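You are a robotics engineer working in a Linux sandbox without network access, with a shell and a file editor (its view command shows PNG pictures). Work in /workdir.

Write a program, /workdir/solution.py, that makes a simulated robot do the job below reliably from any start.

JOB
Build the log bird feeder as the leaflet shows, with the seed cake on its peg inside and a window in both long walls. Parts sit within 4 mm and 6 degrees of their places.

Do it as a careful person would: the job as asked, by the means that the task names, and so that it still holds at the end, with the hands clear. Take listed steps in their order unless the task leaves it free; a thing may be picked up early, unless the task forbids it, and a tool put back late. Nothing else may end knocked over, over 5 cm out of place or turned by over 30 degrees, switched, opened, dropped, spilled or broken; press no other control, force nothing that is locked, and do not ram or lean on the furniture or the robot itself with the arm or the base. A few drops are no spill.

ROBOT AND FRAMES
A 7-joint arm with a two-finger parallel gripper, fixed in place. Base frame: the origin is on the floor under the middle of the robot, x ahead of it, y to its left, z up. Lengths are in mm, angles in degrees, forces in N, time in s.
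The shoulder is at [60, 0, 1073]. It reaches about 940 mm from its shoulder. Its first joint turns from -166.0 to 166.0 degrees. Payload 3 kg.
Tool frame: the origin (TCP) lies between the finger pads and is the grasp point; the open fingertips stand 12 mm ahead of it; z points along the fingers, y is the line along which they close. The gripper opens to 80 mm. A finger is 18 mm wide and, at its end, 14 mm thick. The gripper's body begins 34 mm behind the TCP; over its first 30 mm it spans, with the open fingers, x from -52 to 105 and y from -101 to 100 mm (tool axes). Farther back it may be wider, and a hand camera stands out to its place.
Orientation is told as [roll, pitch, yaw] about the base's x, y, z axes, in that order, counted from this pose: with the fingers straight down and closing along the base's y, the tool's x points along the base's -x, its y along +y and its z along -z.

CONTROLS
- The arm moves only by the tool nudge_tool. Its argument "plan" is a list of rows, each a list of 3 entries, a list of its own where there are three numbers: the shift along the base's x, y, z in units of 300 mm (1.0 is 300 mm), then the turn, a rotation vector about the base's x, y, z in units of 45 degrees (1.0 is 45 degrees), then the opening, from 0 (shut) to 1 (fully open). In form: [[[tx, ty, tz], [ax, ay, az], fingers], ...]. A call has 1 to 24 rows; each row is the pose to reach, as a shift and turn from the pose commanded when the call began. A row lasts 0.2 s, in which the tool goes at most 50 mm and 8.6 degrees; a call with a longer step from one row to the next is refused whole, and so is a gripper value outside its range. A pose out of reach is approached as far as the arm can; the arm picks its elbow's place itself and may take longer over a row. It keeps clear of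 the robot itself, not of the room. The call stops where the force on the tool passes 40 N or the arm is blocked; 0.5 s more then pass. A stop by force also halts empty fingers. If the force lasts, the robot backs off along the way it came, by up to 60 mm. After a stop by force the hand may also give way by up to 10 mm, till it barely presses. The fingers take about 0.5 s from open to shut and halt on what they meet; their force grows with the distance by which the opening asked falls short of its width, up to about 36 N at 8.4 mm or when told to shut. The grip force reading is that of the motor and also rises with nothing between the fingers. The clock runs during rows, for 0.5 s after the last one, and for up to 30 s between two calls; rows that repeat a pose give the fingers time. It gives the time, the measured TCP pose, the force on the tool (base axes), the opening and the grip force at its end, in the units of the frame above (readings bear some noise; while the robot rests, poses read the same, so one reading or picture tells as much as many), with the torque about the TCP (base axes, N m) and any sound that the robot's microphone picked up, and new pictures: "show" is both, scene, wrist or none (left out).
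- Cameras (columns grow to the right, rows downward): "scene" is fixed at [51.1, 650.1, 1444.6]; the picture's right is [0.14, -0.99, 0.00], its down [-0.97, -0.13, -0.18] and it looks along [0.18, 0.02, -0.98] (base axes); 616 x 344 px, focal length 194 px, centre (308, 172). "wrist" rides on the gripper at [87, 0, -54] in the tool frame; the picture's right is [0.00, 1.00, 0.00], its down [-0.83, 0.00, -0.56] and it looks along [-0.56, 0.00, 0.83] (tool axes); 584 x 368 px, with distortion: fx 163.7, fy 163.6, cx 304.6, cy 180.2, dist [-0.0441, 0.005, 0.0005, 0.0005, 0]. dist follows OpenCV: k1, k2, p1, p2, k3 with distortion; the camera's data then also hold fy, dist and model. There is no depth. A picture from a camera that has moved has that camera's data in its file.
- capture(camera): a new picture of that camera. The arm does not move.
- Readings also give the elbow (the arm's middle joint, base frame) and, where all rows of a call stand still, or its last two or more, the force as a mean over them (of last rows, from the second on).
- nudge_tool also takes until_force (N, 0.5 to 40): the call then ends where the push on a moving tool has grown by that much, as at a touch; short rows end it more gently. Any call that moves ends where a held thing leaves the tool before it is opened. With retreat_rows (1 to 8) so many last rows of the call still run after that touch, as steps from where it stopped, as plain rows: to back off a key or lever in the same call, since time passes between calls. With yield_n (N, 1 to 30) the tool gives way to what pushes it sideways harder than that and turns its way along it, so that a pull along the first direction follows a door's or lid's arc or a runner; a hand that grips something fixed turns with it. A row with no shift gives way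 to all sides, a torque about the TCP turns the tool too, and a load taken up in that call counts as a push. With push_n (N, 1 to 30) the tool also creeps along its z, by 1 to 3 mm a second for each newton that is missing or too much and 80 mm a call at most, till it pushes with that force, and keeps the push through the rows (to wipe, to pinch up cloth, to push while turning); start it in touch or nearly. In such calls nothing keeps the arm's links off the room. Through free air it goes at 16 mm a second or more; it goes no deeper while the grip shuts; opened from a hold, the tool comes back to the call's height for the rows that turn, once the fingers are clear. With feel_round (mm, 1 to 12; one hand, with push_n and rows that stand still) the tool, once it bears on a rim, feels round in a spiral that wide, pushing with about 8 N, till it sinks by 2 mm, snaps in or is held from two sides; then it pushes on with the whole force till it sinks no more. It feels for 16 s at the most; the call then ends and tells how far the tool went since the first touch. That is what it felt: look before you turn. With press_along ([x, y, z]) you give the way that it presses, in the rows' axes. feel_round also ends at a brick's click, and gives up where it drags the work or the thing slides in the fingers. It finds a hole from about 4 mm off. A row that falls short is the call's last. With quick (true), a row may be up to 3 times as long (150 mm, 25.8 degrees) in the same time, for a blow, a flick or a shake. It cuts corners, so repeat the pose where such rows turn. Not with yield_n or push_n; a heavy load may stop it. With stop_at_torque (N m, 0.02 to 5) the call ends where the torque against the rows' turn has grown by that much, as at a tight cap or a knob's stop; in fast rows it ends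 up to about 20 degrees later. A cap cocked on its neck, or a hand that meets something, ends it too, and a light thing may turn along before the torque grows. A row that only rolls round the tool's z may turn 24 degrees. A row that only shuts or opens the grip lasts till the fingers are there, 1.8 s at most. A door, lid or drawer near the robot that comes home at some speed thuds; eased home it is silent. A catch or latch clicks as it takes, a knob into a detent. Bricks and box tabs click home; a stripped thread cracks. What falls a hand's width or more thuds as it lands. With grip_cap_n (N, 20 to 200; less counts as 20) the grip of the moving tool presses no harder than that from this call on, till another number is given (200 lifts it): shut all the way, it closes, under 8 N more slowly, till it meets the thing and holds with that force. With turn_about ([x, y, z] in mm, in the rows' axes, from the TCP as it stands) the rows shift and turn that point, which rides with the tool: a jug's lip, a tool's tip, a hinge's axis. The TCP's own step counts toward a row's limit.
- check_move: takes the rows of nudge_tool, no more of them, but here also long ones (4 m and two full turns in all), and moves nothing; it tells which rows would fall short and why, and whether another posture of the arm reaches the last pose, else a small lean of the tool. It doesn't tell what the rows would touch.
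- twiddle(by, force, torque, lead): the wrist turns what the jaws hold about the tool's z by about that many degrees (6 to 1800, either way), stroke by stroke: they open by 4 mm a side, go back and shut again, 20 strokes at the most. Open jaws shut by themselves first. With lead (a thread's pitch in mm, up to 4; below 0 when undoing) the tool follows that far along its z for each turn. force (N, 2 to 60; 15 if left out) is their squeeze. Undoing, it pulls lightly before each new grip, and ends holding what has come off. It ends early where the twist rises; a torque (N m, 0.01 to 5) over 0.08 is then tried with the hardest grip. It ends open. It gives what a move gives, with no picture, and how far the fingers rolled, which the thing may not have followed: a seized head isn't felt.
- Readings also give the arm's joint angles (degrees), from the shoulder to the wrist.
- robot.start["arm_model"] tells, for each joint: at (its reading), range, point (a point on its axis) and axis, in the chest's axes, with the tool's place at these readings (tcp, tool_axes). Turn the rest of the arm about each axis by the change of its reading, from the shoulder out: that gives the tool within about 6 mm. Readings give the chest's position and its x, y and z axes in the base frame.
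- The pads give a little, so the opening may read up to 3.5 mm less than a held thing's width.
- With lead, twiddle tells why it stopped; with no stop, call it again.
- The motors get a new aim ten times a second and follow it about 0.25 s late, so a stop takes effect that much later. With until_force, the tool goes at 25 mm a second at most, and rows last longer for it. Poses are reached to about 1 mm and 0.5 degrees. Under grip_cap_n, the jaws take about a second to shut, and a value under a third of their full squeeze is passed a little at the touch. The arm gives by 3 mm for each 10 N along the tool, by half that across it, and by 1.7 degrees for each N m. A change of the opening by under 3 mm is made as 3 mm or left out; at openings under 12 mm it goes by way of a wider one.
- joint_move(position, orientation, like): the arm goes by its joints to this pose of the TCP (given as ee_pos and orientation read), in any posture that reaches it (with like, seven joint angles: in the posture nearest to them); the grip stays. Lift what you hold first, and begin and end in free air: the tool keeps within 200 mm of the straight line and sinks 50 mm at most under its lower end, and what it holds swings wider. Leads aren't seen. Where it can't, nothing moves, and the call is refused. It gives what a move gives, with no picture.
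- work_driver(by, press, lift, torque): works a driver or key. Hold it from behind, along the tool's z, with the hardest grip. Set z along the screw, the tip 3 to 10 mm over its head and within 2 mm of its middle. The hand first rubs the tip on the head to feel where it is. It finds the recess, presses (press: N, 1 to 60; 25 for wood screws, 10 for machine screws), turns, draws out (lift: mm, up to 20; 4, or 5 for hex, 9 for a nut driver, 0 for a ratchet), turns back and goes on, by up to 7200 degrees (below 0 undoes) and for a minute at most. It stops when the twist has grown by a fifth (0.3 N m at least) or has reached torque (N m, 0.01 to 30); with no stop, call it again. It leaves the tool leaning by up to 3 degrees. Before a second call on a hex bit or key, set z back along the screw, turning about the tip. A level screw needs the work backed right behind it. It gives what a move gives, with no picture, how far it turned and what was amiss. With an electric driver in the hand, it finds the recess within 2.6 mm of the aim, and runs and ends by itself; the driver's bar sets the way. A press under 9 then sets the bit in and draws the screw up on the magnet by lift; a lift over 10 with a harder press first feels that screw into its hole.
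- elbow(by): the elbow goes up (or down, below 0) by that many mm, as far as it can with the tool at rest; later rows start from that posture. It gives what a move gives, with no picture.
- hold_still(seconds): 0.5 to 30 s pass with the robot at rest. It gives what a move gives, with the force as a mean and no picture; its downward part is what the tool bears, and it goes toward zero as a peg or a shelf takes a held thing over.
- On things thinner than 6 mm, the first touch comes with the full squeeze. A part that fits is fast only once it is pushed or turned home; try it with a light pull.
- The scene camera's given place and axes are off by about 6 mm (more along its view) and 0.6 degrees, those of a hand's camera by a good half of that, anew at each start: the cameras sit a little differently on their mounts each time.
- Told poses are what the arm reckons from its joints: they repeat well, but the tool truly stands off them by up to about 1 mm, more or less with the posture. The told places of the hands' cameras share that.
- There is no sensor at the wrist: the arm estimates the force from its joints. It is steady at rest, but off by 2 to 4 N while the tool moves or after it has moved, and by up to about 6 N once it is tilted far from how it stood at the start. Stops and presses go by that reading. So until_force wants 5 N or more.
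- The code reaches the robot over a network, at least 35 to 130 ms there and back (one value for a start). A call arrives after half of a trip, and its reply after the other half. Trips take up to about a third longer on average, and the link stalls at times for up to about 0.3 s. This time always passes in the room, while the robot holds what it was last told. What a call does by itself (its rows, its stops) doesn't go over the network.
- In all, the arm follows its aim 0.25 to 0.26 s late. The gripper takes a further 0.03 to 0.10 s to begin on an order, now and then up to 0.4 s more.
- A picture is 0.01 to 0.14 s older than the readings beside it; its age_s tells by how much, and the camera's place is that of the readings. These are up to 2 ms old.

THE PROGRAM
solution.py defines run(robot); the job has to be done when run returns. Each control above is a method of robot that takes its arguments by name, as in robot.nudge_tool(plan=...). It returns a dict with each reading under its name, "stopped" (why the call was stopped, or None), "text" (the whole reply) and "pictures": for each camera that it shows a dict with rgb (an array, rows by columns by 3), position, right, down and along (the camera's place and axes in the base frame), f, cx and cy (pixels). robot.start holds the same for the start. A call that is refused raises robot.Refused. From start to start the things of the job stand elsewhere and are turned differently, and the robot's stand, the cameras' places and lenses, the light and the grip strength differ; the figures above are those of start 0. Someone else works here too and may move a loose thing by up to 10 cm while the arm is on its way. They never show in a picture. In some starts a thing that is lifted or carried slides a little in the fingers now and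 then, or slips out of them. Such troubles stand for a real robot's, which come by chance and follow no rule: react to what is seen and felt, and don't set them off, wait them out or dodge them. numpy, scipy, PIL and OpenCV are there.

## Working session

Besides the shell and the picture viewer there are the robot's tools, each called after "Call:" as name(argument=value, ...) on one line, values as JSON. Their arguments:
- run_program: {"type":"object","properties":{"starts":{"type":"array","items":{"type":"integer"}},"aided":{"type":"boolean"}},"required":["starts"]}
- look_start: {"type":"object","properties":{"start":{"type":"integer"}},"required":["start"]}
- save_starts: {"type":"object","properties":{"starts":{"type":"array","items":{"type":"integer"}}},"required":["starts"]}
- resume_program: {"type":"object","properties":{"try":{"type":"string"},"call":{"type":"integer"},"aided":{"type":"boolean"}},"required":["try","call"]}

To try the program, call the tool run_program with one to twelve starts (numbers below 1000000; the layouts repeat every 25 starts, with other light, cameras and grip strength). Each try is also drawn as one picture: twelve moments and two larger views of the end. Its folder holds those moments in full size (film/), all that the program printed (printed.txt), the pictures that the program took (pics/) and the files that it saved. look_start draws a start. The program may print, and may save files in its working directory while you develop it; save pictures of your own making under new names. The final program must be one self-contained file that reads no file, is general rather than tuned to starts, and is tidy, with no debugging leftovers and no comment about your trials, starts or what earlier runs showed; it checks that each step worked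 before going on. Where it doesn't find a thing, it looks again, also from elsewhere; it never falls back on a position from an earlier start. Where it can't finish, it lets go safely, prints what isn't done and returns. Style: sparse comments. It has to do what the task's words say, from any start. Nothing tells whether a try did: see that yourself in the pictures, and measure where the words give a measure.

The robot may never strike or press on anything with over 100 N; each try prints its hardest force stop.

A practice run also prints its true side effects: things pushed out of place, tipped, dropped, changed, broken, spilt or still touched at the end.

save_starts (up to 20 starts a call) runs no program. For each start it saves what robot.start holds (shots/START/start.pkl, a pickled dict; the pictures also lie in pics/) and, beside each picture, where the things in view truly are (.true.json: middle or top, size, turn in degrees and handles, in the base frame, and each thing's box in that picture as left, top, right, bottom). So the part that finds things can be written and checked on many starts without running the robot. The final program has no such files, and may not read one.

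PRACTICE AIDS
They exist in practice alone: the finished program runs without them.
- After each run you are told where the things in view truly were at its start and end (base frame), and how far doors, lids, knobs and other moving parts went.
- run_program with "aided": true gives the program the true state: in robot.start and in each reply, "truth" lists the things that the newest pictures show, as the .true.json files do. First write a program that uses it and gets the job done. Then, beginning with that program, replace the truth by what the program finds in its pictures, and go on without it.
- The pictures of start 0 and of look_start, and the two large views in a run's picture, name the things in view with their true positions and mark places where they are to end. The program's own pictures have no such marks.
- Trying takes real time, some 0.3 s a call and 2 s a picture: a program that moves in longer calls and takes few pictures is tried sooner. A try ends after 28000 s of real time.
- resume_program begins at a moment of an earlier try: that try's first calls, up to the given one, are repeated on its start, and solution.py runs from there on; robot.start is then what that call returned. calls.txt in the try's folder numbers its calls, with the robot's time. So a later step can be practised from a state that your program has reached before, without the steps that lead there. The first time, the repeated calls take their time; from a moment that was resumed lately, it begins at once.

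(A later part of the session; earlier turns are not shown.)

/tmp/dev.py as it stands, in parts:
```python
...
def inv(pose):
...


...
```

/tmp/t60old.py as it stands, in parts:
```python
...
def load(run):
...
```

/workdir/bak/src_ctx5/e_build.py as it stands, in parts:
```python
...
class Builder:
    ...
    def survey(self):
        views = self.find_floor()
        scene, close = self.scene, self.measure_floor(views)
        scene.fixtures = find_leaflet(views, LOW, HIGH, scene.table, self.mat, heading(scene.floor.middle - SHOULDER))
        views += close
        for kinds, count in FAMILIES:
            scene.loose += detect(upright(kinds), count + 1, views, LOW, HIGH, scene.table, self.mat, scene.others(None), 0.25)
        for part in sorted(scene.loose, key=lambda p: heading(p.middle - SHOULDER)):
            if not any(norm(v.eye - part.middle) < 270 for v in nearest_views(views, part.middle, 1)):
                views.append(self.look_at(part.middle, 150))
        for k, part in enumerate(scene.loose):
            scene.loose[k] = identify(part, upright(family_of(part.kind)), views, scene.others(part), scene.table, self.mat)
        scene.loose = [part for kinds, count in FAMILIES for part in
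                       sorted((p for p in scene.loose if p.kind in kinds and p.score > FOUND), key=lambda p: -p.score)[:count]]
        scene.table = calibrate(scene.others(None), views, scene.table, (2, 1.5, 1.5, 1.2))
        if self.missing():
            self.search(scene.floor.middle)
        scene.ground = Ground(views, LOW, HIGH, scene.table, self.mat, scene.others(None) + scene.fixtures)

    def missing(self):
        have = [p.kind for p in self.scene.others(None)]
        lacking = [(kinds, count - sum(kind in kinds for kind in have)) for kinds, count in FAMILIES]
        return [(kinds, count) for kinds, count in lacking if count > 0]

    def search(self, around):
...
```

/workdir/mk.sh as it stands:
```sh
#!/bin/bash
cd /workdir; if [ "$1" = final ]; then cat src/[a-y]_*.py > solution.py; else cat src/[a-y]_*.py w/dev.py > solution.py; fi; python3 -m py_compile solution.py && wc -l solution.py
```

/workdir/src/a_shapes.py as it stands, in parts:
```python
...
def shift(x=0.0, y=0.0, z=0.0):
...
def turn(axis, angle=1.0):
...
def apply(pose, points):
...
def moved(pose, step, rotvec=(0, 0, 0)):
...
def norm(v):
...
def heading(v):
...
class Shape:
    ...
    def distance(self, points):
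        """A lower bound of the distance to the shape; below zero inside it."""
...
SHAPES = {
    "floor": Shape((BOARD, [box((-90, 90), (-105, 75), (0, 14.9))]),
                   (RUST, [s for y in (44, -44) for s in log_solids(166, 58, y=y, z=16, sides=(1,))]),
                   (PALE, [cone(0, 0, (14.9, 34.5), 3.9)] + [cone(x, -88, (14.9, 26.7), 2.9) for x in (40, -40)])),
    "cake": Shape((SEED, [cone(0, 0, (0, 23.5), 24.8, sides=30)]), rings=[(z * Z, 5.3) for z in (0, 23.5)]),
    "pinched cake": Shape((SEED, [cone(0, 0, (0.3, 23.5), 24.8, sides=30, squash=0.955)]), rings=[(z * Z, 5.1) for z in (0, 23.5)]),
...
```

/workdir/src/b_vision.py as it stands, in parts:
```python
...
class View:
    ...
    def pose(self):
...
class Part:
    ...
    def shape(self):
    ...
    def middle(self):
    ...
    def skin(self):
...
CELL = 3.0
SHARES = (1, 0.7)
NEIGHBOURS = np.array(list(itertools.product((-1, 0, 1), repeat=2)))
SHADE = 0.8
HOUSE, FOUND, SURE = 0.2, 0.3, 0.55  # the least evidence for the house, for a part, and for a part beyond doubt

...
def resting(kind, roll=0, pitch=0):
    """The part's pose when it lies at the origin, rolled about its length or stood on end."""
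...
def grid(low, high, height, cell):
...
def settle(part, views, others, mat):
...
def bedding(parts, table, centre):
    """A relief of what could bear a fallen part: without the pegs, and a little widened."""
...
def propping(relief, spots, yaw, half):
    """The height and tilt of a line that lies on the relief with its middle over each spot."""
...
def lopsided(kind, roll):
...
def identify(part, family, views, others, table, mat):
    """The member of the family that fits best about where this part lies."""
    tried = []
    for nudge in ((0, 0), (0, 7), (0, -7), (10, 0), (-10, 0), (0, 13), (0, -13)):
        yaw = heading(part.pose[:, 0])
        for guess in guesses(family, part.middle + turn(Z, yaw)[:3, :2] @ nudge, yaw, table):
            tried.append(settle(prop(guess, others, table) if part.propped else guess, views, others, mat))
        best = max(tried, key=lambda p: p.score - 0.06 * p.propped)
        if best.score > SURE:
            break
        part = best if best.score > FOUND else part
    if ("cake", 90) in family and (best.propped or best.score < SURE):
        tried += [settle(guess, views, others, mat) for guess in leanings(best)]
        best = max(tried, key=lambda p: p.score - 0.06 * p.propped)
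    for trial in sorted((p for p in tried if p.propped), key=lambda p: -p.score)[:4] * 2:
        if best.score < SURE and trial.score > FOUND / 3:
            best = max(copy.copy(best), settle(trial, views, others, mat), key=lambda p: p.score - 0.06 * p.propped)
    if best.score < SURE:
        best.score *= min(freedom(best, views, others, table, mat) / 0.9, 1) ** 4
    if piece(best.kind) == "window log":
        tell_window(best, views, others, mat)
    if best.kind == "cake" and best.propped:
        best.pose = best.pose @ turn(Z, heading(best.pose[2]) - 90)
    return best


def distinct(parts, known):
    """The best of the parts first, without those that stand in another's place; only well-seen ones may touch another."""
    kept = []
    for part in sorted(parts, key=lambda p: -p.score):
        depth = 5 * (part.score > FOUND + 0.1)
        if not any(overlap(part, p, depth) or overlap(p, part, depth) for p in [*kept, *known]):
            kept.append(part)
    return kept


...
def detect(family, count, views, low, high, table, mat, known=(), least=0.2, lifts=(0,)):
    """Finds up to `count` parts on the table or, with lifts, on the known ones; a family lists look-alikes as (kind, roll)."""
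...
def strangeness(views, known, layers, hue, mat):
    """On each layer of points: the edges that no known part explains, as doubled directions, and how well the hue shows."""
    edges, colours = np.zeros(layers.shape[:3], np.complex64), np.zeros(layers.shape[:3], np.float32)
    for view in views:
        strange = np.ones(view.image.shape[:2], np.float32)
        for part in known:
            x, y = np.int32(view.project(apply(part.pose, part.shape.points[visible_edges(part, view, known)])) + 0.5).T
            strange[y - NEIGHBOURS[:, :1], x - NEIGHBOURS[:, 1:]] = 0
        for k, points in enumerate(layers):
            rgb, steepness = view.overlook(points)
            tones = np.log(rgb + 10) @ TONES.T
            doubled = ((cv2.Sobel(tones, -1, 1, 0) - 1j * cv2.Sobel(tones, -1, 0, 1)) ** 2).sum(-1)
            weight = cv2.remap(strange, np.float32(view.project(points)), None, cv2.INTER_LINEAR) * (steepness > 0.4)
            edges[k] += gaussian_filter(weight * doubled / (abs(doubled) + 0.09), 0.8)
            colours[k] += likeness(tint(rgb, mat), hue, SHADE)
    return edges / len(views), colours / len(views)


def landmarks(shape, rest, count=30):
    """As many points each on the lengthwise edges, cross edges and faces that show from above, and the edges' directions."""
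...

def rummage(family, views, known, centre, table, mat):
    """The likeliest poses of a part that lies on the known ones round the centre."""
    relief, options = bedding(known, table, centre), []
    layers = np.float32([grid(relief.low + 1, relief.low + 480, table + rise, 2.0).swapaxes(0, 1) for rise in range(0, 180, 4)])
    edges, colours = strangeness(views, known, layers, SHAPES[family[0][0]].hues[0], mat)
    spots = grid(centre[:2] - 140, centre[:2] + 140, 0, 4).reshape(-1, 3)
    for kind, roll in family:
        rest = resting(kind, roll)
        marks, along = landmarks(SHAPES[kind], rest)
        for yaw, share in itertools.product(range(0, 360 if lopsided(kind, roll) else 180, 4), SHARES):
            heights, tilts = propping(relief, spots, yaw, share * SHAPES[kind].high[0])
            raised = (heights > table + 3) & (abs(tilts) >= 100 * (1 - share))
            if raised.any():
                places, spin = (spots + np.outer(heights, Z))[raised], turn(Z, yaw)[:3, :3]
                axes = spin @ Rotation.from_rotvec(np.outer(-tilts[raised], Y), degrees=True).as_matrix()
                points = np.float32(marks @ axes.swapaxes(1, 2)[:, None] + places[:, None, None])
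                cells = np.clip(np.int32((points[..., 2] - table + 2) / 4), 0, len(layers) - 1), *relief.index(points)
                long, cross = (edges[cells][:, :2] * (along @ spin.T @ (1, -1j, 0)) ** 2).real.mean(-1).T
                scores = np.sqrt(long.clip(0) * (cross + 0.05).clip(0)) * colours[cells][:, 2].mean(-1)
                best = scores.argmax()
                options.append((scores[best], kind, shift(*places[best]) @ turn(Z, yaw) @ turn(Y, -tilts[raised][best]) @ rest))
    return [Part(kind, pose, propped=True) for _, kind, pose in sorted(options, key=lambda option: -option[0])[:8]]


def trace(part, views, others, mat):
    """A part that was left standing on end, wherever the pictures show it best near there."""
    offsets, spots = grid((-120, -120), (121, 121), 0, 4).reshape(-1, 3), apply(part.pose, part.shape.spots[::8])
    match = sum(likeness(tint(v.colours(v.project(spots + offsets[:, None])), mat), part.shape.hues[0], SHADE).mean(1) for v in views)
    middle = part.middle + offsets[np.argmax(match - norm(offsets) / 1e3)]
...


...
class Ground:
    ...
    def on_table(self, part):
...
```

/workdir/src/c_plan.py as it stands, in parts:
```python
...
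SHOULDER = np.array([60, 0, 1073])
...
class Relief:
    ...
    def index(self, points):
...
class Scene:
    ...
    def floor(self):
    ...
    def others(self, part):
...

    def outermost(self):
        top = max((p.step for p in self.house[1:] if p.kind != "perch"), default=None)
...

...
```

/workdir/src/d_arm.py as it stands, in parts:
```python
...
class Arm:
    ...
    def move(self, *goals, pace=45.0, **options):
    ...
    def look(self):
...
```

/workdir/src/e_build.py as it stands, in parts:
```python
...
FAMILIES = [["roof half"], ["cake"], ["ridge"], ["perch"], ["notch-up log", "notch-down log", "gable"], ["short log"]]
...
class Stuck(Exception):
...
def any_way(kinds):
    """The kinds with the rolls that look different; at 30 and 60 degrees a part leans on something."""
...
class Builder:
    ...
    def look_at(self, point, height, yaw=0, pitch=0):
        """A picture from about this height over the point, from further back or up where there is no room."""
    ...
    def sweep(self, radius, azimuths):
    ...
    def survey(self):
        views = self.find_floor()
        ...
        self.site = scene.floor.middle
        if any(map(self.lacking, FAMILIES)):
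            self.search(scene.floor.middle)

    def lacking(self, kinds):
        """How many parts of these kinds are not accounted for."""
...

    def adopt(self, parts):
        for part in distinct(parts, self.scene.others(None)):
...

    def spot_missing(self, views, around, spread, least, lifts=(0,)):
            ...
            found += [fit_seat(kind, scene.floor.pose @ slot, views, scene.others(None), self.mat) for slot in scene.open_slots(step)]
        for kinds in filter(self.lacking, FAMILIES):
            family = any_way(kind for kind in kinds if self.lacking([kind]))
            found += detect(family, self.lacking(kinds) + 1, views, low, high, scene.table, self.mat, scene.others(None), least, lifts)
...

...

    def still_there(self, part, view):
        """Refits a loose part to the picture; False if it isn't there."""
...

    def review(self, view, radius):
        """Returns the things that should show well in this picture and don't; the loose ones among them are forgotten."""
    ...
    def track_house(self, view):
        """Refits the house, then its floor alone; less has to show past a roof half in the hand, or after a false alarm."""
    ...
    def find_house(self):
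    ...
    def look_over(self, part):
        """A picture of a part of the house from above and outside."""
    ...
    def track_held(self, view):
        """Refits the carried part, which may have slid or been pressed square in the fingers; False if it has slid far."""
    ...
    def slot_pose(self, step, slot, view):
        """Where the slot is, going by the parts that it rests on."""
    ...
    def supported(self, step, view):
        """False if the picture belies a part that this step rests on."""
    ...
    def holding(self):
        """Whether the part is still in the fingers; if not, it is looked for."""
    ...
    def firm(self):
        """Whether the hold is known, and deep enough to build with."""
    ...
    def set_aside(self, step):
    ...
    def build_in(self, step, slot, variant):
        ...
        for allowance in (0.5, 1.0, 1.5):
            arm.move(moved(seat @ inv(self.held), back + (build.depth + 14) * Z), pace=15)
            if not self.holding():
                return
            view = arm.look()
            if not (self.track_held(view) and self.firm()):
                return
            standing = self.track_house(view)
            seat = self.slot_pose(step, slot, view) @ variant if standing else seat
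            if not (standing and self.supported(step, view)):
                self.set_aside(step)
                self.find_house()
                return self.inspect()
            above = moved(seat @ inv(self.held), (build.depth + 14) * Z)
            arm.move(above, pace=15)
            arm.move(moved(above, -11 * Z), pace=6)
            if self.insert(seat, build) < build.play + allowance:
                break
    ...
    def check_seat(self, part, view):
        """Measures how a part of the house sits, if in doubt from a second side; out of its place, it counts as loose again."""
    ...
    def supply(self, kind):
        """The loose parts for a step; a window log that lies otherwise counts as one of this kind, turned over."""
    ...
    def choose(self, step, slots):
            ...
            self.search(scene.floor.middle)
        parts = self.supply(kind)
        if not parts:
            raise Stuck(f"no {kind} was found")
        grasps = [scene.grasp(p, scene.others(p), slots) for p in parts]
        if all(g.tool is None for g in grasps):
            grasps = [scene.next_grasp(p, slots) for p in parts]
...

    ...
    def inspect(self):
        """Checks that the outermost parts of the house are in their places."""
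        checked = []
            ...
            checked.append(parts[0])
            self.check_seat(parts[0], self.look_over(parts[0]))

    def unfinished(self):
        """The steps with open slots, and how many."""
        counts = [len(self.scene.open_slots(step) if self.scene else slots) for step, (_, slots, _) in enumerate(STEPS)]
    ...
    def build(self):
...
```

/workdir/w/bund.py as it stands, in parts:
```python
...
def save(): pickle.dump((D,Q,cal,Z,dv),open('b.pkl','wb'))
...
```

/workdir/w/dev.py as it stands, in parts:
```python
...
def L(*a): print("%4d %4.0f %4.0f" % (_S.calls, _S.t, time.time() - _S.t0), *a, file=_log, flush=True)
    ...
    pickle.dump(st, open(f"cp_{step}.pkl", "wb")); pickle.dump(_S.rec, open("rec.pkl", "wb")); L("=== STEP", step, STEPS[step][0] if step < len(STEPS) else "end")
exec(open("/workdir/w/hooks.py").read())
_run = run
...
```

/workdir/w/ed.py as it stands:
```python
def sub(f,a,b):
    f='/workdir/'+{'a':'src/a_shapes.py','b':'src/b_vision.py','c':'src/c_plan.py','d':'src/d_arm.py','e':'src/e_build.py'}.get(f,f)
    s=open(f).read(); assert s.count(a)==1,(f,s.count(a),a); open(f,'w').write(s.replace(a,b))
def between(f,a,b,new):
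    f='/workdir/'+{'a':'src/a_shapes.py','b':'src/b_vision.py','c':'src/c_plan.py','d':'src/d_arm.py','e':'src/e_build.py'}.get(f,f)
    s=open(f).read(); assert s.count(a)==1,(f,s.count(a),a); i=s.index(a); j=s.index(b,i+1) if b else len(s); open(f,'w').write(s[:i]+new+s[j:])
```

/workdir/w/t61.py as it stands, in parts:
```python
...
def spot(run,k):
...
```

```bash
cd /workdir/w; cat > e2.py <<'E'
from ed import *
between('b','def rummage(family','def trace(part','''def rummage(family, views, known, centre, table, mat):
    """The member of the family that best explains strange edges on top of the known parts round the centre, in a list."""
    relief, options = bedding(known, table, centre), []
    layers = np.float32([grid(relief.low + 1, relief.low + 480, table + rise, 2.0).swapaxes(0, 1) for rise in range(0, 180, 4)])
    edges, colours = strangeness(views, known, layers, SHAPES[family[0][0]].hues[0], mat)
    spots = grid(centre[:2] - 140, centre[:2] + 140, 0, 4).reshape(-1, 3)
    for kind, roll in family:
        rest = resting(kind, roll)
        marks, along = landmarks(SHAPES[kind], rest)
        for yaw in range(0, 360 if lopsided(kind, roll) else 180, 4):
            heights, tilts = propping(relief, spots, yaw, SHAPES[kind].high[0])
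            raised, spin = heights > table + 3, turn(Z, yaw)[:3, :3]
            if raised.any():
                places, tilts = (spots + np.outer(heights, Z))[raised], tilts[raised]
                axes = spin @ Rotation.from_rotvec(np.outer(-tilts, Y), degrees=True).as_matrix()
                points = np.float32(marks @ axes.swapaxes(1, 2)[:, None] + places[:, None, None])
                cells = np.clip(np.int32((points[..., 2] - table + 2) / 4), 0, len(layers) - 1), *relief.index(points)
                long, cross = (edges[cells][:, :2] * (along @ spin.T @ (1, -1j, 0)) ** 2).real.mean(-1).T
                scores = np.sqrt(long.clip(0) * (cross + 0.05).clip(0)) * colours[cells][:, 2].mean(-1)
                best = scores.argmax()
                options.append((scores[best], kind, shift(*places[best]) @ turn(Z, yaw) @ turn(Y, -tilts[best]) @ rest))
    options.sort(key=lambda option: -option[0])
    fitted = distinct([settle(Part(kind, pose, propped=True), views, known, mat) for _, kind, pose in options[:8]], known)
    return [identify(part, family, views, known, table, mat) for part in fitted[:1]]


''')
sub('b','''SHARES = (1, 0.7)
NEIGHBOURS = np.array(list(itertools.product((-1, 0, 1), repeat=2)))
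''','')
sub('b','''            strange[y - NEIGHBOURS[:, :1], x - NEIGHBOURS[:, 1:]] = 0
''','''            strange[y, x] = 0
        strange = cv2.erode(strange, np.ones((3, 3)))
''')
sub('b','''    tried = []
    for nudge in''','''    tried = [copy.copy(part)] if part.propped else []
    for nudge in''')
sub('e','''        if any(map(self.lacking, FAMILIES)):
            self.search(scene.floor.middle)
''','''        if self.missing():
            self.search(scene.floor.middle)
''')
sub('e','''    def adopt(self, parts):''','''    def missing(self):
        """The families that are short of parts: the ways that these may lie, and their number."""
        return [(any_way(kind for kind in kinds if self.lacking([kind])), self.lacking(kinds)) for kinds in FAMILIES if self.lacking(kinds)]

    def adopt(self, parts):''')
between('e','''        for kinds in filter(self.lacking, FAMILIES):
            family = any_way''','''    def still_there''','''        for family, count in self.missing():
            found += detect(family, count + 1, views, low, high, scene.table, self.mat, scene.others(None), least, lifts)
        return [part for part in found if part.score > least and scene.ground.on_table(part)]

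    def examine(self, around, heights):
        """Looks at a place from several sides, till what is missing has been found there."""
        scene, views = self.scene, []
        for height, (yaw, pitch) in zip(heights, ((0, 0), (80, 0), (0, -22), (-60, 12))):
            views.append(self.look_at(around, height, yaw, pitch))
            if scene.floor in self.review(views[-1], 280):
                self.find_house()
            if len(views) == 1:
                self.adopt(self.spot_missing(views, around, 260, SURE))
            if not self.missing():
                return True
        self.adopt(self.spot_missing(views, around, 260, LIKELY, (0, 25, 60, 95)))
        for family, _ in self.missing():
            self.adopt([p for p in rummage(family, views, scene.others(None), around, scene.table, self.mat) if p.score > LIKELY])
        return not self.missing()

    def search(self, around):
        """Looks for the parts that are not where they were thought to be: near a place first, then all over the table."""
        around = np.append(around[:2], self.scene.table)
        if self.examine(around, (210, 200, 190, 220)):
            return
        facing = heading(self.scene.floor.middle - SHOULDER)
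        views = self.sweep(560, np.linspace(facing - 50, min(facing + 70, 100), 7))
        for part in self.spot_missing(views, around, 2000, 0.15, (0, 25)):
            if self.lacking([part.kind]) and self.examine(part.middle, (150, 150, 170)):
                return

''')
sub('b','''HOUSE, FOUND, SURE = 0.2, 0.3, 0.55  # the least evidence for the house, for a part, and for a part beyond doubt''',
 '''HOUSE, FOUND, LIKELY, SURE = 0.2, 0.3, 0.4, 0.55  # the least evidence for the house, and grades of it for a part''')
sub('b','''depth = 5 * (part.score > FOUND + 0.1)''','''depth = 5 * (part.score > LIKELY)''')
sub('e','''        parts = self.supply(kind)
        if not parts:
            raise Stuck(f"no {kind} was found")
''','''        parts = self.supply(kind)
        if not parts:
            raise Stuck(f"no {kind} was found")
        parts = list(filter(scene.on_house, parts)) or parts
''')
sub('c','''    def outermost(self):''','''    def on_house(self, part):
        return (self.floor.shape.distance(apply(inv(self.floor.pose), part.skin[::10]) * (1, 1, 0) + 7 * Z) < -4).any()

    def outermost(self):''')
sub('e','''            arm.move(moved(seat @ inv(self.held), back + (build.depth + 14) * Z), pace=15)
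            if not self.holding():
                return
            view = arm.look()
            if not (self.track_held(view) and self.firm()):
                return
            standing = self.track_house(view)
            seat = self.slot_pose(step, slot, view) @ variant if standing else seat
            if not (standing and self.supported(step, view)):
                self.set_aside(step)
                self.find_house()
                return self.inspect()
            above = moved(seat @ inv(self.held), (build.depth + 14) * Z)
            arm.move(above, pace=15)
            arm.move(moved(above, -11 * Z), pace=6)
''','''            free = arm.move(moved(seat @ inv(self.held), back + (build.depth + 14) * Z), pace=15, until_force=10)
            if not self.holding():
                return
            view = arm.look()
            if not (self.track_held(view) and self.firm()):
                return scene.failed.append(seat @ inv(self.held))
            clear = free and self.track_house(view)
            seat = self.slot_pose(step, slot, view) @ variant if clear else seat
            above = moved(seat @ inv(self.held), (build.depth + 14) * Z)
            if not (clear and self.supported(step, view) and arm.move(above, pace=15, until_force=10)):
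                scene.failed.append(seat @ inv(self.held))
                self.set_aside(step)
                self.find_house()
                return self.inspect()
            arm.move(moved(above, -11 * Z), pace=6, until_force=10)
''')
sub('e','''            self.check_seat(parts[0], self.look_over(parts[0]))
''','''            self.check_seat(parts[0], self.look_over(parts[0]))
        if self.missing():
            self.search(self.scene.floor.middle)
''')
sub('e','''        """Checks that the outermost parts of the house are in their places."""''','''        """Checks that the outermost parts of the house are in their places, and that no lost part lies on it."""''')
E
python3 e2.py; cd ..; grep -n "FOUND + 0.1\b" src/*; ./mk.sh
```

```text
2157 solution.py
```

```bash
cd /workdir/w; nproc; free -m; cat > e3.py <<'E'
from ed import *
sub('e','''                scene.failed.append(seat @ inv(self.held))
                self.set_aside(step)
''','''                scene.failed.append(seat @ inv(self.held))
                if self.holding():
                    self.set_aside(step)
''')
open('hooks.py','a').write('''_rm = rummage
def rummage(*a):
    t = time.time(); r = _rm(*a); L("   RUMMAGED", [(p.kind, p.middle.round(), round(p.score, 2), p.pose[2, :3]) for p in r], "%.0f s" % (time.time() - t)); return r
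''')
E
python3 e3.py; cd ..; ./mk.sh; cd w; cat > t73.py <<'E'
from t61 import *
import time,re
B=Builder.__new__(Builder); B.stood=[]
files=sorted(f for pat in sys.argv[3:] for f in glob.glob(f'/workdir/runs/{pat}*/spot_*.pkl'))
D=lambda r:[(p.kind,p.middle.round().tolist(),round(float(p.score),2)) for p in r]
n=0
for f in files:
    run,k=f.split('/')[3],int(f.split('_')[-1][:-4])
    a=pickle.load(open(f,'rb'))
    if a['args'][1]>1000 or len(a['views'])<3: continue
    old=[l for l in open(f'/workdir/runs/{run}/log.txt') if 'spotted' in l][k-1]
    if 'True)' not in old: continue
    n+=1
    if n%int(sys.argv[2])!=int(sys.argv[1]): continue
    st,V=spot(run,k); B.scene,B.mat=st['scene'],st['mat']
    r=B.spot_missing(V,*st['args']); extra=''
    if not r: extra=' RUMMAGE '+str([D(rummage(fam,V,B.scene.others(None),st['args'][0],B.scene.table,B.mat)) for fam,_ in B.missing()])
    print(run,k,'OLD',re.findall(r"\('([a-z -]+)', array\(\[(.*?)\]\), (?:np.float64\()?([\d.]+)",old),'NEW',D(r),extra,flush=True)
E
for i in 0 1; do OMP_NUM_THREADS=1 timeout 500 python3 t73.py $i 2 059 066 067 > /tmp/r$i.txt 2>&1 & done; wait; cat /tmp/r0.txt /tmp/r1.txt
```

```text
2
               total        used        free      shared  buff/cache   available
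Mem:            3984         395        3313          13         572        3589
Swap:              0           0           0
2158 solution.py
066_start576 10 OLD [('cake', '611., -59., 778.', '0.7')] NEW [('cake', [611.0, -59.0, 779.0], 0.75)] 
066_start576 2 OLD [('cake', ' 643., -131.,  775.', '0.7')] NEW [('cake', [643.0, -131.0, 775.0], 0.7)] 
066_start576 6 OLD [('cake', '573., -73., 780.', '0.63')] NEW [('cake', [573.0, -73.0, 780.0], 0.63)] 
066_start577 2 OLD [('cake', '417., 388., 773.', '0.72')] NEW [('cake', [417.0, 388.0, 773.0], 0.72)] 
066_start578 10 OLD [('cake', '503., 146., 780.', '0.66')] NEW [('cake', [503.0, 146.0, 780.0], 0.66)] 
066_start578 16 OLD [('cake', '531., 133., 777.', '0.59')] NEW [('cake', [531.0, 133.0, 777.0], 0.58)] 
066_start578 2 OLD [('cake', '498., 116., 779.', '0.7')] NEW [('cake', [498.0, 116.0, 779.0], 0.69)] 
066_start578 6 OLD [('cake', '488., 146., 789.', '0.52')] NEW [('cake', [489.0, 146.0, 789.0], 0.51)] 
066_start581 11 OLD [('cake', '355., 347., 767.', '0.66')] NEW [('cake', [355.0, 347.0, 767.0], 0.66)] 
066_start581 16 OLD [('cake', '364., 340., 767.', '0.68')] NEW [('cake', [364.0, 341.0, 767.0], 0.68)] 
066_start581 9 OLD [('cake', '326., 314., 768.', '0.64')] NEW [('cake', [327.0, 315.0, 767.0], 0.75), ('cake', [327.0, 315.0, 767.0], 0.74)] 
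066_start582 12 OLD [('cake', '385., 516., 774.', '0.76')] NEW [('cake', [385.0, 516.0, 774.0], 0.76)] 
066_start582 4 OLD [('cake', '368., 483., 778.', '0.7')] NEW [('cake', [368.0, 482.0, 777.0], 0.71)] 
066_start582 8 OLD [('cake', '429., 460., 766.', '0.76')] NEW [('cake', [429.0, 460.0, 766.0], 0.76)] 
066_start584 2 OLD [('cake', '490., 437., 766.', '0.73')] NEW [('cake', [490.0, 437.0, 766.0], 0.74)] 
066_start584 6 OLD [('cake', '533., 498., 766.', '0.69')] NEW [('cake', [533.0, 498.0, 766.0], 0.69)] 
066_start585 11 OLD [('cake', '540., 351., 766.', '0.76')] NEW [('cake', [540.0, 351.0, 766.0], 0.76)] 
066_start585 5 OLD [('cake', '459., 403., 774.', '0.75')] NEW [('cake', [459.0, 403.0, 774.0], 0.75)] 
066_start585 9 OLD [('cake', '413., 387., 766.', '0.64')] NEW [('cake', [413.0, 387.0, 767.0], 0.64)] 
066_start586 13 OLD [('cake', '530., 367., 767.', '0.67')] NEW [('cake', [530.0, 367.0, 767.0], 0.67)] 
066_start586 2 OLD [('cake', '500., 350., 767.', '0.7')] NEW [('cake', [500.0, 350.0, 767.0], 0.71)] 
066_start586 7 OLD [('cake', '518., 368., 767.', '0.65')] NEW [('cake', [518.0, 368.0, 767.0], 0.65)] 
067_start575 2 OLD [('short log', '487., 485., 774.', '0.56')] NEW [('short log', [487.0, 485.0, 774.0], 0.56)] 
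067_start578 2 OLD [('notch-down log', '485., 121., 811.', '0.66')] NEW [('notch-down log', [485.0, 121.0, 811.0], 0.66)] 
067_start579 15 OLD [('ridge', '175., 474., 756.', '0.7'), ('ridge', '308., 466., 868.', '0.44')] NEW [('ridge', [308.0, 466.0, 868.0], 0.44)] 
067_start579 29 OLD [('ridge', '308., 466., 868.', '0.44')] NEW [('ridge', [308.0, 466.0, 868.0], 0.43)] 
067_start580 5 OLD [('short log', '342., 430., 774.', '0.65')] NEW [('short log', [342.0, 430.0, 774.0], 0.65)] 
067_start581 5 OLD [('perch', '227., 354., 774.', '0.57')] NEW [('perch', [227.0, 354.0, 774.0], 0.58)] 
067_start586 2 OLD [('short log', '263., 397., 768.', '0.47')] NEW [('short log', [479.0, 398.0, 792.0], 0.56)] 
059_start564 2 OLD [('roof half', '712., 131., 789.', '0.71')] NEW [('roof half', [712.0, 131.0, 789.0], 0.71)] 
066_start576 12 OLD [('cake', '566., -72., 766.', '0.73')] NEW [('cake', [566.0, -72.0, 766.0], 0.73)] 
066_start576 4 OLD [('cake', '622., -85., 781.', '0.58')] NEW [('cake', [623.0, -85.0, 780.0], 0.57)] 
066_start576 8 OLD [('cake', '601., -51., 782.', '0.74')] NEW [('cake', [601.0, -51.0, 782.0], 0.74)] 
066_start577 4 OLD [('cake', '416., 390., 773.', '0.7')] NEW [('cake', [416.0, 390.0, 773.0], 0.7)] 
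066_start578 13 OLD [('cake', '502.,  81., 779.', '0.68')] NEW [('cake', [502.0, 81.0, 779.0], 0.68)] 
066_start578 18 OLD [('cake', '528.,  95., 771.', '0.68')] NEW [('cake', [528.0, 95.0, 771.0], 0.68)] 
066_start578 4 OLD [('cake', '485., 126., 775.', '0.62')] NEW [('cake', [485.0, 126.0, 775.0], 0.63)] 
066_start578 8 OLD [('cake', '485., 127., 775.', '0.58')] NEW [('cake', [485.0, 127.0, 775.0], 0.59)] 
066_start581 13 OLD [('cake', '357., 327., 780.', '0.62')] NEW [('cake', [357.0, 327.0, 779.0], 0.66)] 
066_start581 20 OLD [('cake', '339., 344., 768.', '0.65')] NEW [('cake', [339.0, 344.0, 767.0], 0.66)] 
066_start582 10 OLD [('cake', '387., 464., 780.', '0.74')] NEW [('cake', [387.0, 464.0, 780.0], 0.74)] 
066_start582 2 OLD [('cake', '398., 484., 782.', '0.62')] NEW [('cake', [398.0, 485.0, 781.0], 0.66)] 
066_start582 6 OLD [('cake', '387., 450., 775.', '0.66')] NEW [('cake', [387.0, 450.0, 775.0], 0.66)] 
066_start584 11 OLD [('cake', '500., 458., 780.', '0.7')] NEW []  RUMMAGE [[('cake', [500.0, 458.0, 780.0], 0.7)]]
066_start584 4 OLD [('cake', '499., 486., 783.', '0.66')] NEW []  RUMMAGE [[('cake', [499.0, 486.0, 783.0], 0.66)]]
066_start584 8 OLD [('cake', '462., 527., 780.', '0.63')] NEW [('cake', [462.0, 527.0, 780.0], 0.64)] 
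066_start585 3 OLD [('cake', '426., 390., 767.', '0.68')] NEW [('cake', [426.0, 390.0, 767.0], 0.69)] 
066_start585 7 OLD [('cake', '482., 379., 780.', '0.57')] NEW [('cake', [482.0, 378.0, 778.0], 0.56)] 
066_start586 11 OLD [('cake', '561., 420., 774.', '0.69')] NEW [('cake', [561.0, 420.0, 774.0], 0.69)] 
066_start586 15 OLD [('cake', '586., 413., 779.', '0.51')] NEW [('cake', [586.0, 413.0, 779.0], 0.51)] 
066_start586 5 OLD [('cake', '519., 370., 767.', '0.67')] NEW [('cake', [519.0, 370.0, 767.0], 0.67)] 
066_start586 9 OLD [('cake', '549., 334., 779.', '0.71')] NEW [('cake', [549.0, 334.0, 779.0], 0.71)] 
067_start575 4 OLD [('short log', '480., 555., 765.', '0.71')] NEW [('short log', [480.0, 555.0, 764.0], 0.71)] 
067_start578 4 OLD [('gable', '481., 122., 840.', '0.66')] NEW [('gable', [481.0, 122.0, 840.0], 0.66)] 
067_start579 22 OLD [('ridge', '175., 475., 746.', '0.66'), ('ridge', '308., 466., 868.', '0.43')] NEW [('ridge', [308.0, 466.0, 868.0], 0.42), ('ridge', [181.0, 477.0, 755.0], 0.4)] 
067_start579 8 OLD [('ridge', '154., 481., 761.', '0.63'), ('ridge', '308., 465., 868.', '0.48')] NEW [('ridge', [154.0, 481.0, 761.0], 0.63)] 
067_start581 2 OLD [('short log', '361., 361., 777.', '0.65')] NEW [('short log', [362.0, 362.0, 777.0], 0.67)] 
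067_start584 8 OLD [('roof half', '602., 528., 793.', '0.66')] NEW [('roof half', [602.0, 528.0, 793.0], 0.66)] 
067_start586 9 OLD [('short log', '479., 398., 793.', '0.7')] NEW [('short log', [479.0, 398.0, 793.0], 0.7)] 
```

```bash
cd /workdir/w; grep -n "DROP\|LANDED\|spotted\|SEARCHED\|pick ridge\|STEP\|seated\|SEATED" ../runs/067_start579/log.txt | tail -60 | cut -c1-230; cat > t74.py <<'E'
from t61 import *
rows=[]
for k in (15,22):
    st,V=spot('067_start579',k); print(st['args'])
    rows.append(np.hstack([cv2.resize(v.rgb,(480,302),interpolation=cv2.INTER_AREA) for v in (V*2)[:4]]))
Image.fromarray(np.vstack(rows)).save('/tmp/a.png')
E
python3 t74.py
```

```text
153: 197  292  435 === STEP 5 short log
169: 217  324  488   seated 0.68 [ 0.2  -0.21  0.02 -0.    0.    0.01]
197: 265  400  615   seated 0.74 [-0.21 -0.18  0.02 -0.    0.    0.08]
198: 265  400  615 === STEP 6 perch
212: 283  427  661   seated 0.64 [ 0.09 -0.07  0.   -0.    0.    0.14]
213: 283  427  661 === STEP 7 gable
227: 300  450  703   seated 0.44 [ 0.77 -0.1   0.02 -0.   -0.    0.11]
241: 317  470  746   seated 0.65 [ 0.37  0.19  0.02 -0.    0.   -0.03]
242: 317  470  746 === STEP 8 ridge
243: 317  470  750 pick ridge [648. 339. 759.] c0.0 at [ 0.  0. 20.] dir [ 0.  0. -1.] close [0. 1. 0.] open 36
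247: 328  495  783 #### DROP ridge 8 [-39.  38.  -0.] 59
251: 333  503  793    spotted 1 (260, 0.55, (0,)) []
253: 339  513  814    spotted 4 (260, 0.4, (0, 25, 60, 95)) []
255: 353  532  851    spotted 7 (2000, 0.15, (0, 25)) [('ridge', array([307., 467., 876.]), 0.24, array([-0.04,  0.65,  0.76]), True)]
260: 359  550  878    spotted 1 (260, 0.55, (0,)) []
263: 363  565  899    spotted 3 (260, 0.4, (0, 25, 60, 95)) []
264: 363  565  899   SEARCHED [] missing [('ridge', 1)]
265: 363  565  899 #### LANDED []
268: 365  572  906    spotted 1 (260, 0.55, (0,)) []
271: 371  583  935    spotted 4 (260, 0.4, (0, 25, 60, 95)) [('ridge', array([154., 481., 761.]), 0.63, array([-0.02,  0.29,  0.96]), True), ('ridge', array([308., 465., 868.]), 0.48, array([0.  , 0.93, 0.36]), True)]
272: 371  583  935   SEARCHED [('ridge', array([154., 481., 761.]), 0.63, array([-0.02,  0.29,  0.96]), True)] missing []
273: 371  583  935 pick ridge [154. 481. 761.] c2.7 at [ 9.  0. 44.] dir [ 0.  0. -1.] close [ 0. -1.  0.] open 36
278: 377  605  956    spotted 1 (260, 0.55, (0,)) []
280: 383  614  973    spotted 4 (260, 0.4, (0, 25, 60, 95)) []
282: 397  632 1010    spotted 7 (2000, 0.15, (0, 25)) [('ridge', array([308., 465., 866.]), 0.54, array([-0.  ,  0.97,  0.22]), True)]
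285: 399  646 1026    spotted 1 (260, 0.55, (0,)) []
288: 403  658 1051    spotted 3 (260, 0.4, (0, 25, 60, 95)) []
289: 403  658 1051   SEARCHED [] missing [('ridge', 1)]
293: 405  666 1059    spotted 1 (260, 0.55, (0,)) []
296: 411  677 1080    spotted 4 (260, 0.4, (0, 25, 60, 95)) [('ridge', array([175., 474., 756.]), 0.7, array([-0.  ,  0.87,  0.5 ]), True), ('ridge', array([308., 466., 868.]), 0.44, array([0.  , 0.96, 0.27]), True)]
297: 411  677 1080   SEARCHED [('ridge', array([175., 474., 756.]), 0.7, array([-0.  ,  0.87,  0.5 ]), True)] missing []
302: 415  704 1117    spotted 1 (260, 0.55, (0,)) []
304: 421  713 1138    spotted 4 (260, 0.4, (0, 25, 60, 95)) []
306: 435  734 1175    spotted 7 (2000, 0.15, (0, 25)) [('ridge', array([307., 468., 875.]), 0.2, array([-0.05,  0.93,  0.36]), True)]
309: 437  748 1192    spotted 1 (260, 0.55, (0,)) []
312: 441  761 1211    spotted 3 (260, 0.4, (0, 25, 60, 95)) []
313: 441  761 1211   SEARCHED [] missing [('ridge', 1)]
317: 443  769 1219    spotted 1 (260, 0.55, (0,)) []
320: 449  780 1243    spotted 4 (260, 0.4, (0, 25, 60, 95)) [('ridge', array([175., 475., 746.]), 0.66, array([-0.,  1., -0.]), False), ('ridge', array([308., 466., 868.]), 0.43, array([0.  , 0.95, 0.3 ]), True)]
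321: 449  780 1243   SEARCHED [('ridge', array([175., 475., 746.]), 0.66, array([-0.,  1., -0.]), False)] missing []
322: 449  780 1243 pick ridge [175. 475. 746.] c77.4 at [-27.  13.  20.] dir [ 0.71 -0.71 -0.  ] close [ 0. -0.  1.] open 62
327: 456  808 1270    spotted 1 (260, 0.55, (0,)) []
329: 462  817 1287    spotted 4 (260, 0.4, (0, 25, 60, 95)) []
331: 476  838 1324    spotted 7 (2000, 0.15, (0, 25)) [('ridge', array([307., 468., 875.]), 0.23, array([-0.08,  0.93,  0.36]), True)]
334: 478  852 1336    spotted 1 (260, 0.55, (0,)) []
337: 482  864 1354    spotted 3 (260, 0.4, (0, 25, 60, 95)) []
338: 482  864 1354   SEARCHED [] missing [('ridge', 1)]
342: 484  871 1362    spotted 1 (260, 0.55, (0,)) []
345: 490  882 1385    spotted 4 (260, 0.4, (0, 25, 60, 95)) [('ridge', array([308., 466., 868.]), 0.44, array([0.  , 0.95, 0.31]), True)]
346: 490  882 1385   SEARCHED [('ridge', array([308., 466., 868.]), 0.44, array([0.  , 0.95, 0.31]), True)] missing []
347: 490  882 1385 pick ridge [308. 466. 868.] c29.1 at [-36.   0.  44.] dir [ 0.   -0.37 -0.93] close [ 0.   -0.93  0.37] open 49
350: 492  894 1396 pick ridge [309. 464. 868.] c12.6 at [-27.   0.  45.] dir [ 0.17 -0.26 -0.95] close [ 0.04  0.97 -0.25] open 29
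372: 519  940 1493   seated 0.75 [ 0.09  0.33  0.02  0.    0.   -0.09]
374: 521  946 1498 === STEP 9 roof half
388: 538  975 1547   seated 0.53 [ 0.71  0.37  0.19 -0.   -0.02  0.05]
402: 556 1008 1598   seated 0.66 [ 0.55 -0.47 -0.18  0.   -0.04  0.1 ]
403: 556 1008 1598 === STEP 10 end
407: 558 1011 1602   seated 0.60 [ 0.12  0.07 -0.    0.    0.    0.07]
411: 560 1014 1606   seated 0.70 [ 0.55  0.49  0.25 -0.   -0.03  0.06]
415: 562 1018 1611   seated 0.79 [ 0.08 -0.26 -0.09  0.    0.05 -0.12]
(array([357.34, 495.26, 739.54]), 260, 0.4, (0, 25, 60, 95))
(array([357.72, 495.38, 739.54]), 260, 0.4, (0, 25, 60, 95))
```

View /tmp/a.png

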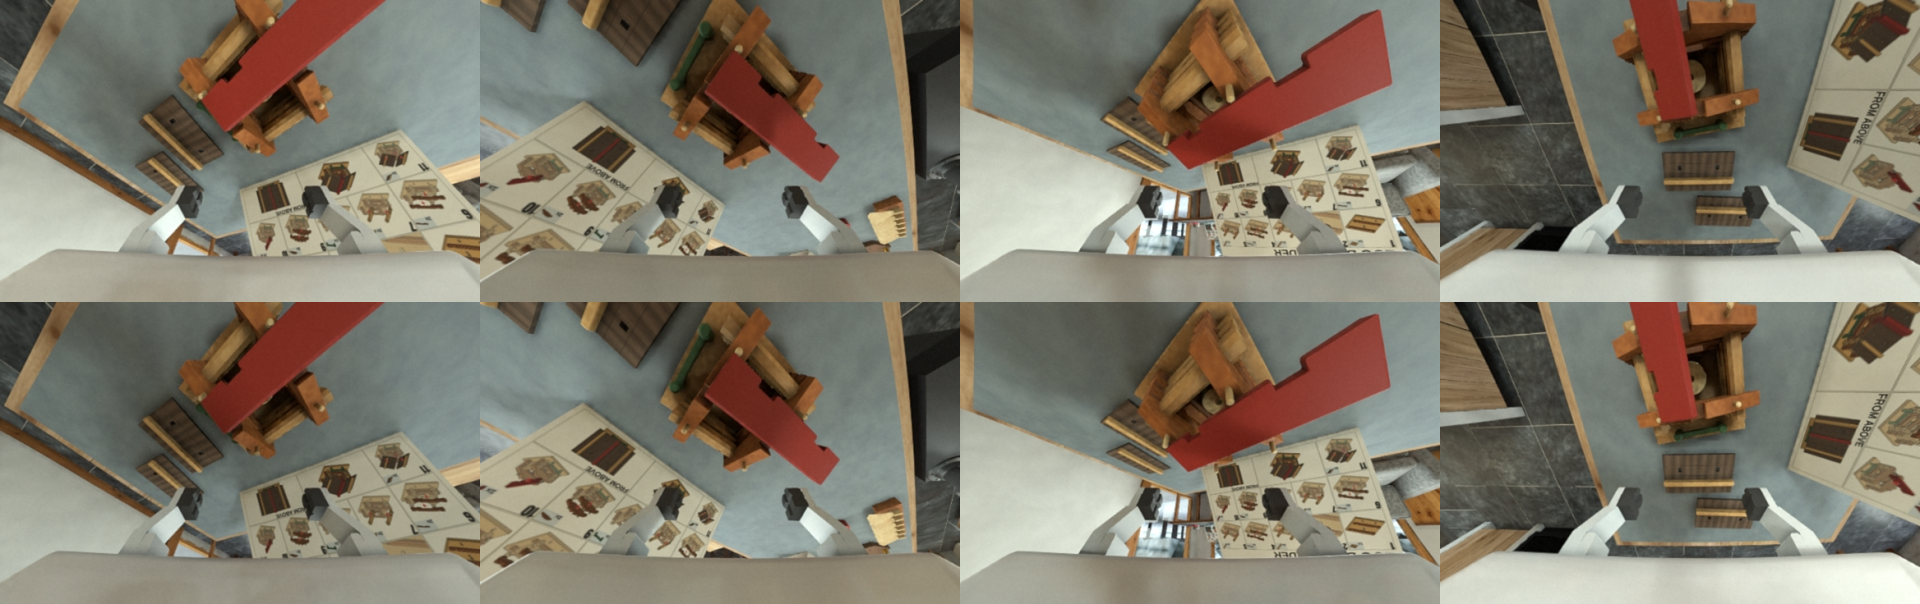

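```bash
cd /workdir/w; cat > e4.py <<'E'
from ed import *
sub('e','''        scene, views = self.scene, []
        for height, (yaw, pitch) in zip(heights, ((0, 0), (80, 0), (0, -22), (-60, 12))):
            views.append(self.look_at(around, height, yaw, pitch))
''','''        scene, views = self.scene, []
        rise = max(p.middle[2] - scene.table for p in scene.house) / 2 if norm(around - scene.floor.middle) < 200 else 0
        for height, (yaw, pitch) in zip(heights, ((0, 0), (80, 0), (0, -22), (-60, 12))):
            views.append(self.look_at(around, height + rise, yaw, pitch))
''')
E
python3 e4.py; cd ..; ./mk.sh; cat dev.txt
```

```text
2159 solution.py
skip=060 exp=exp_over.py drops=2
```

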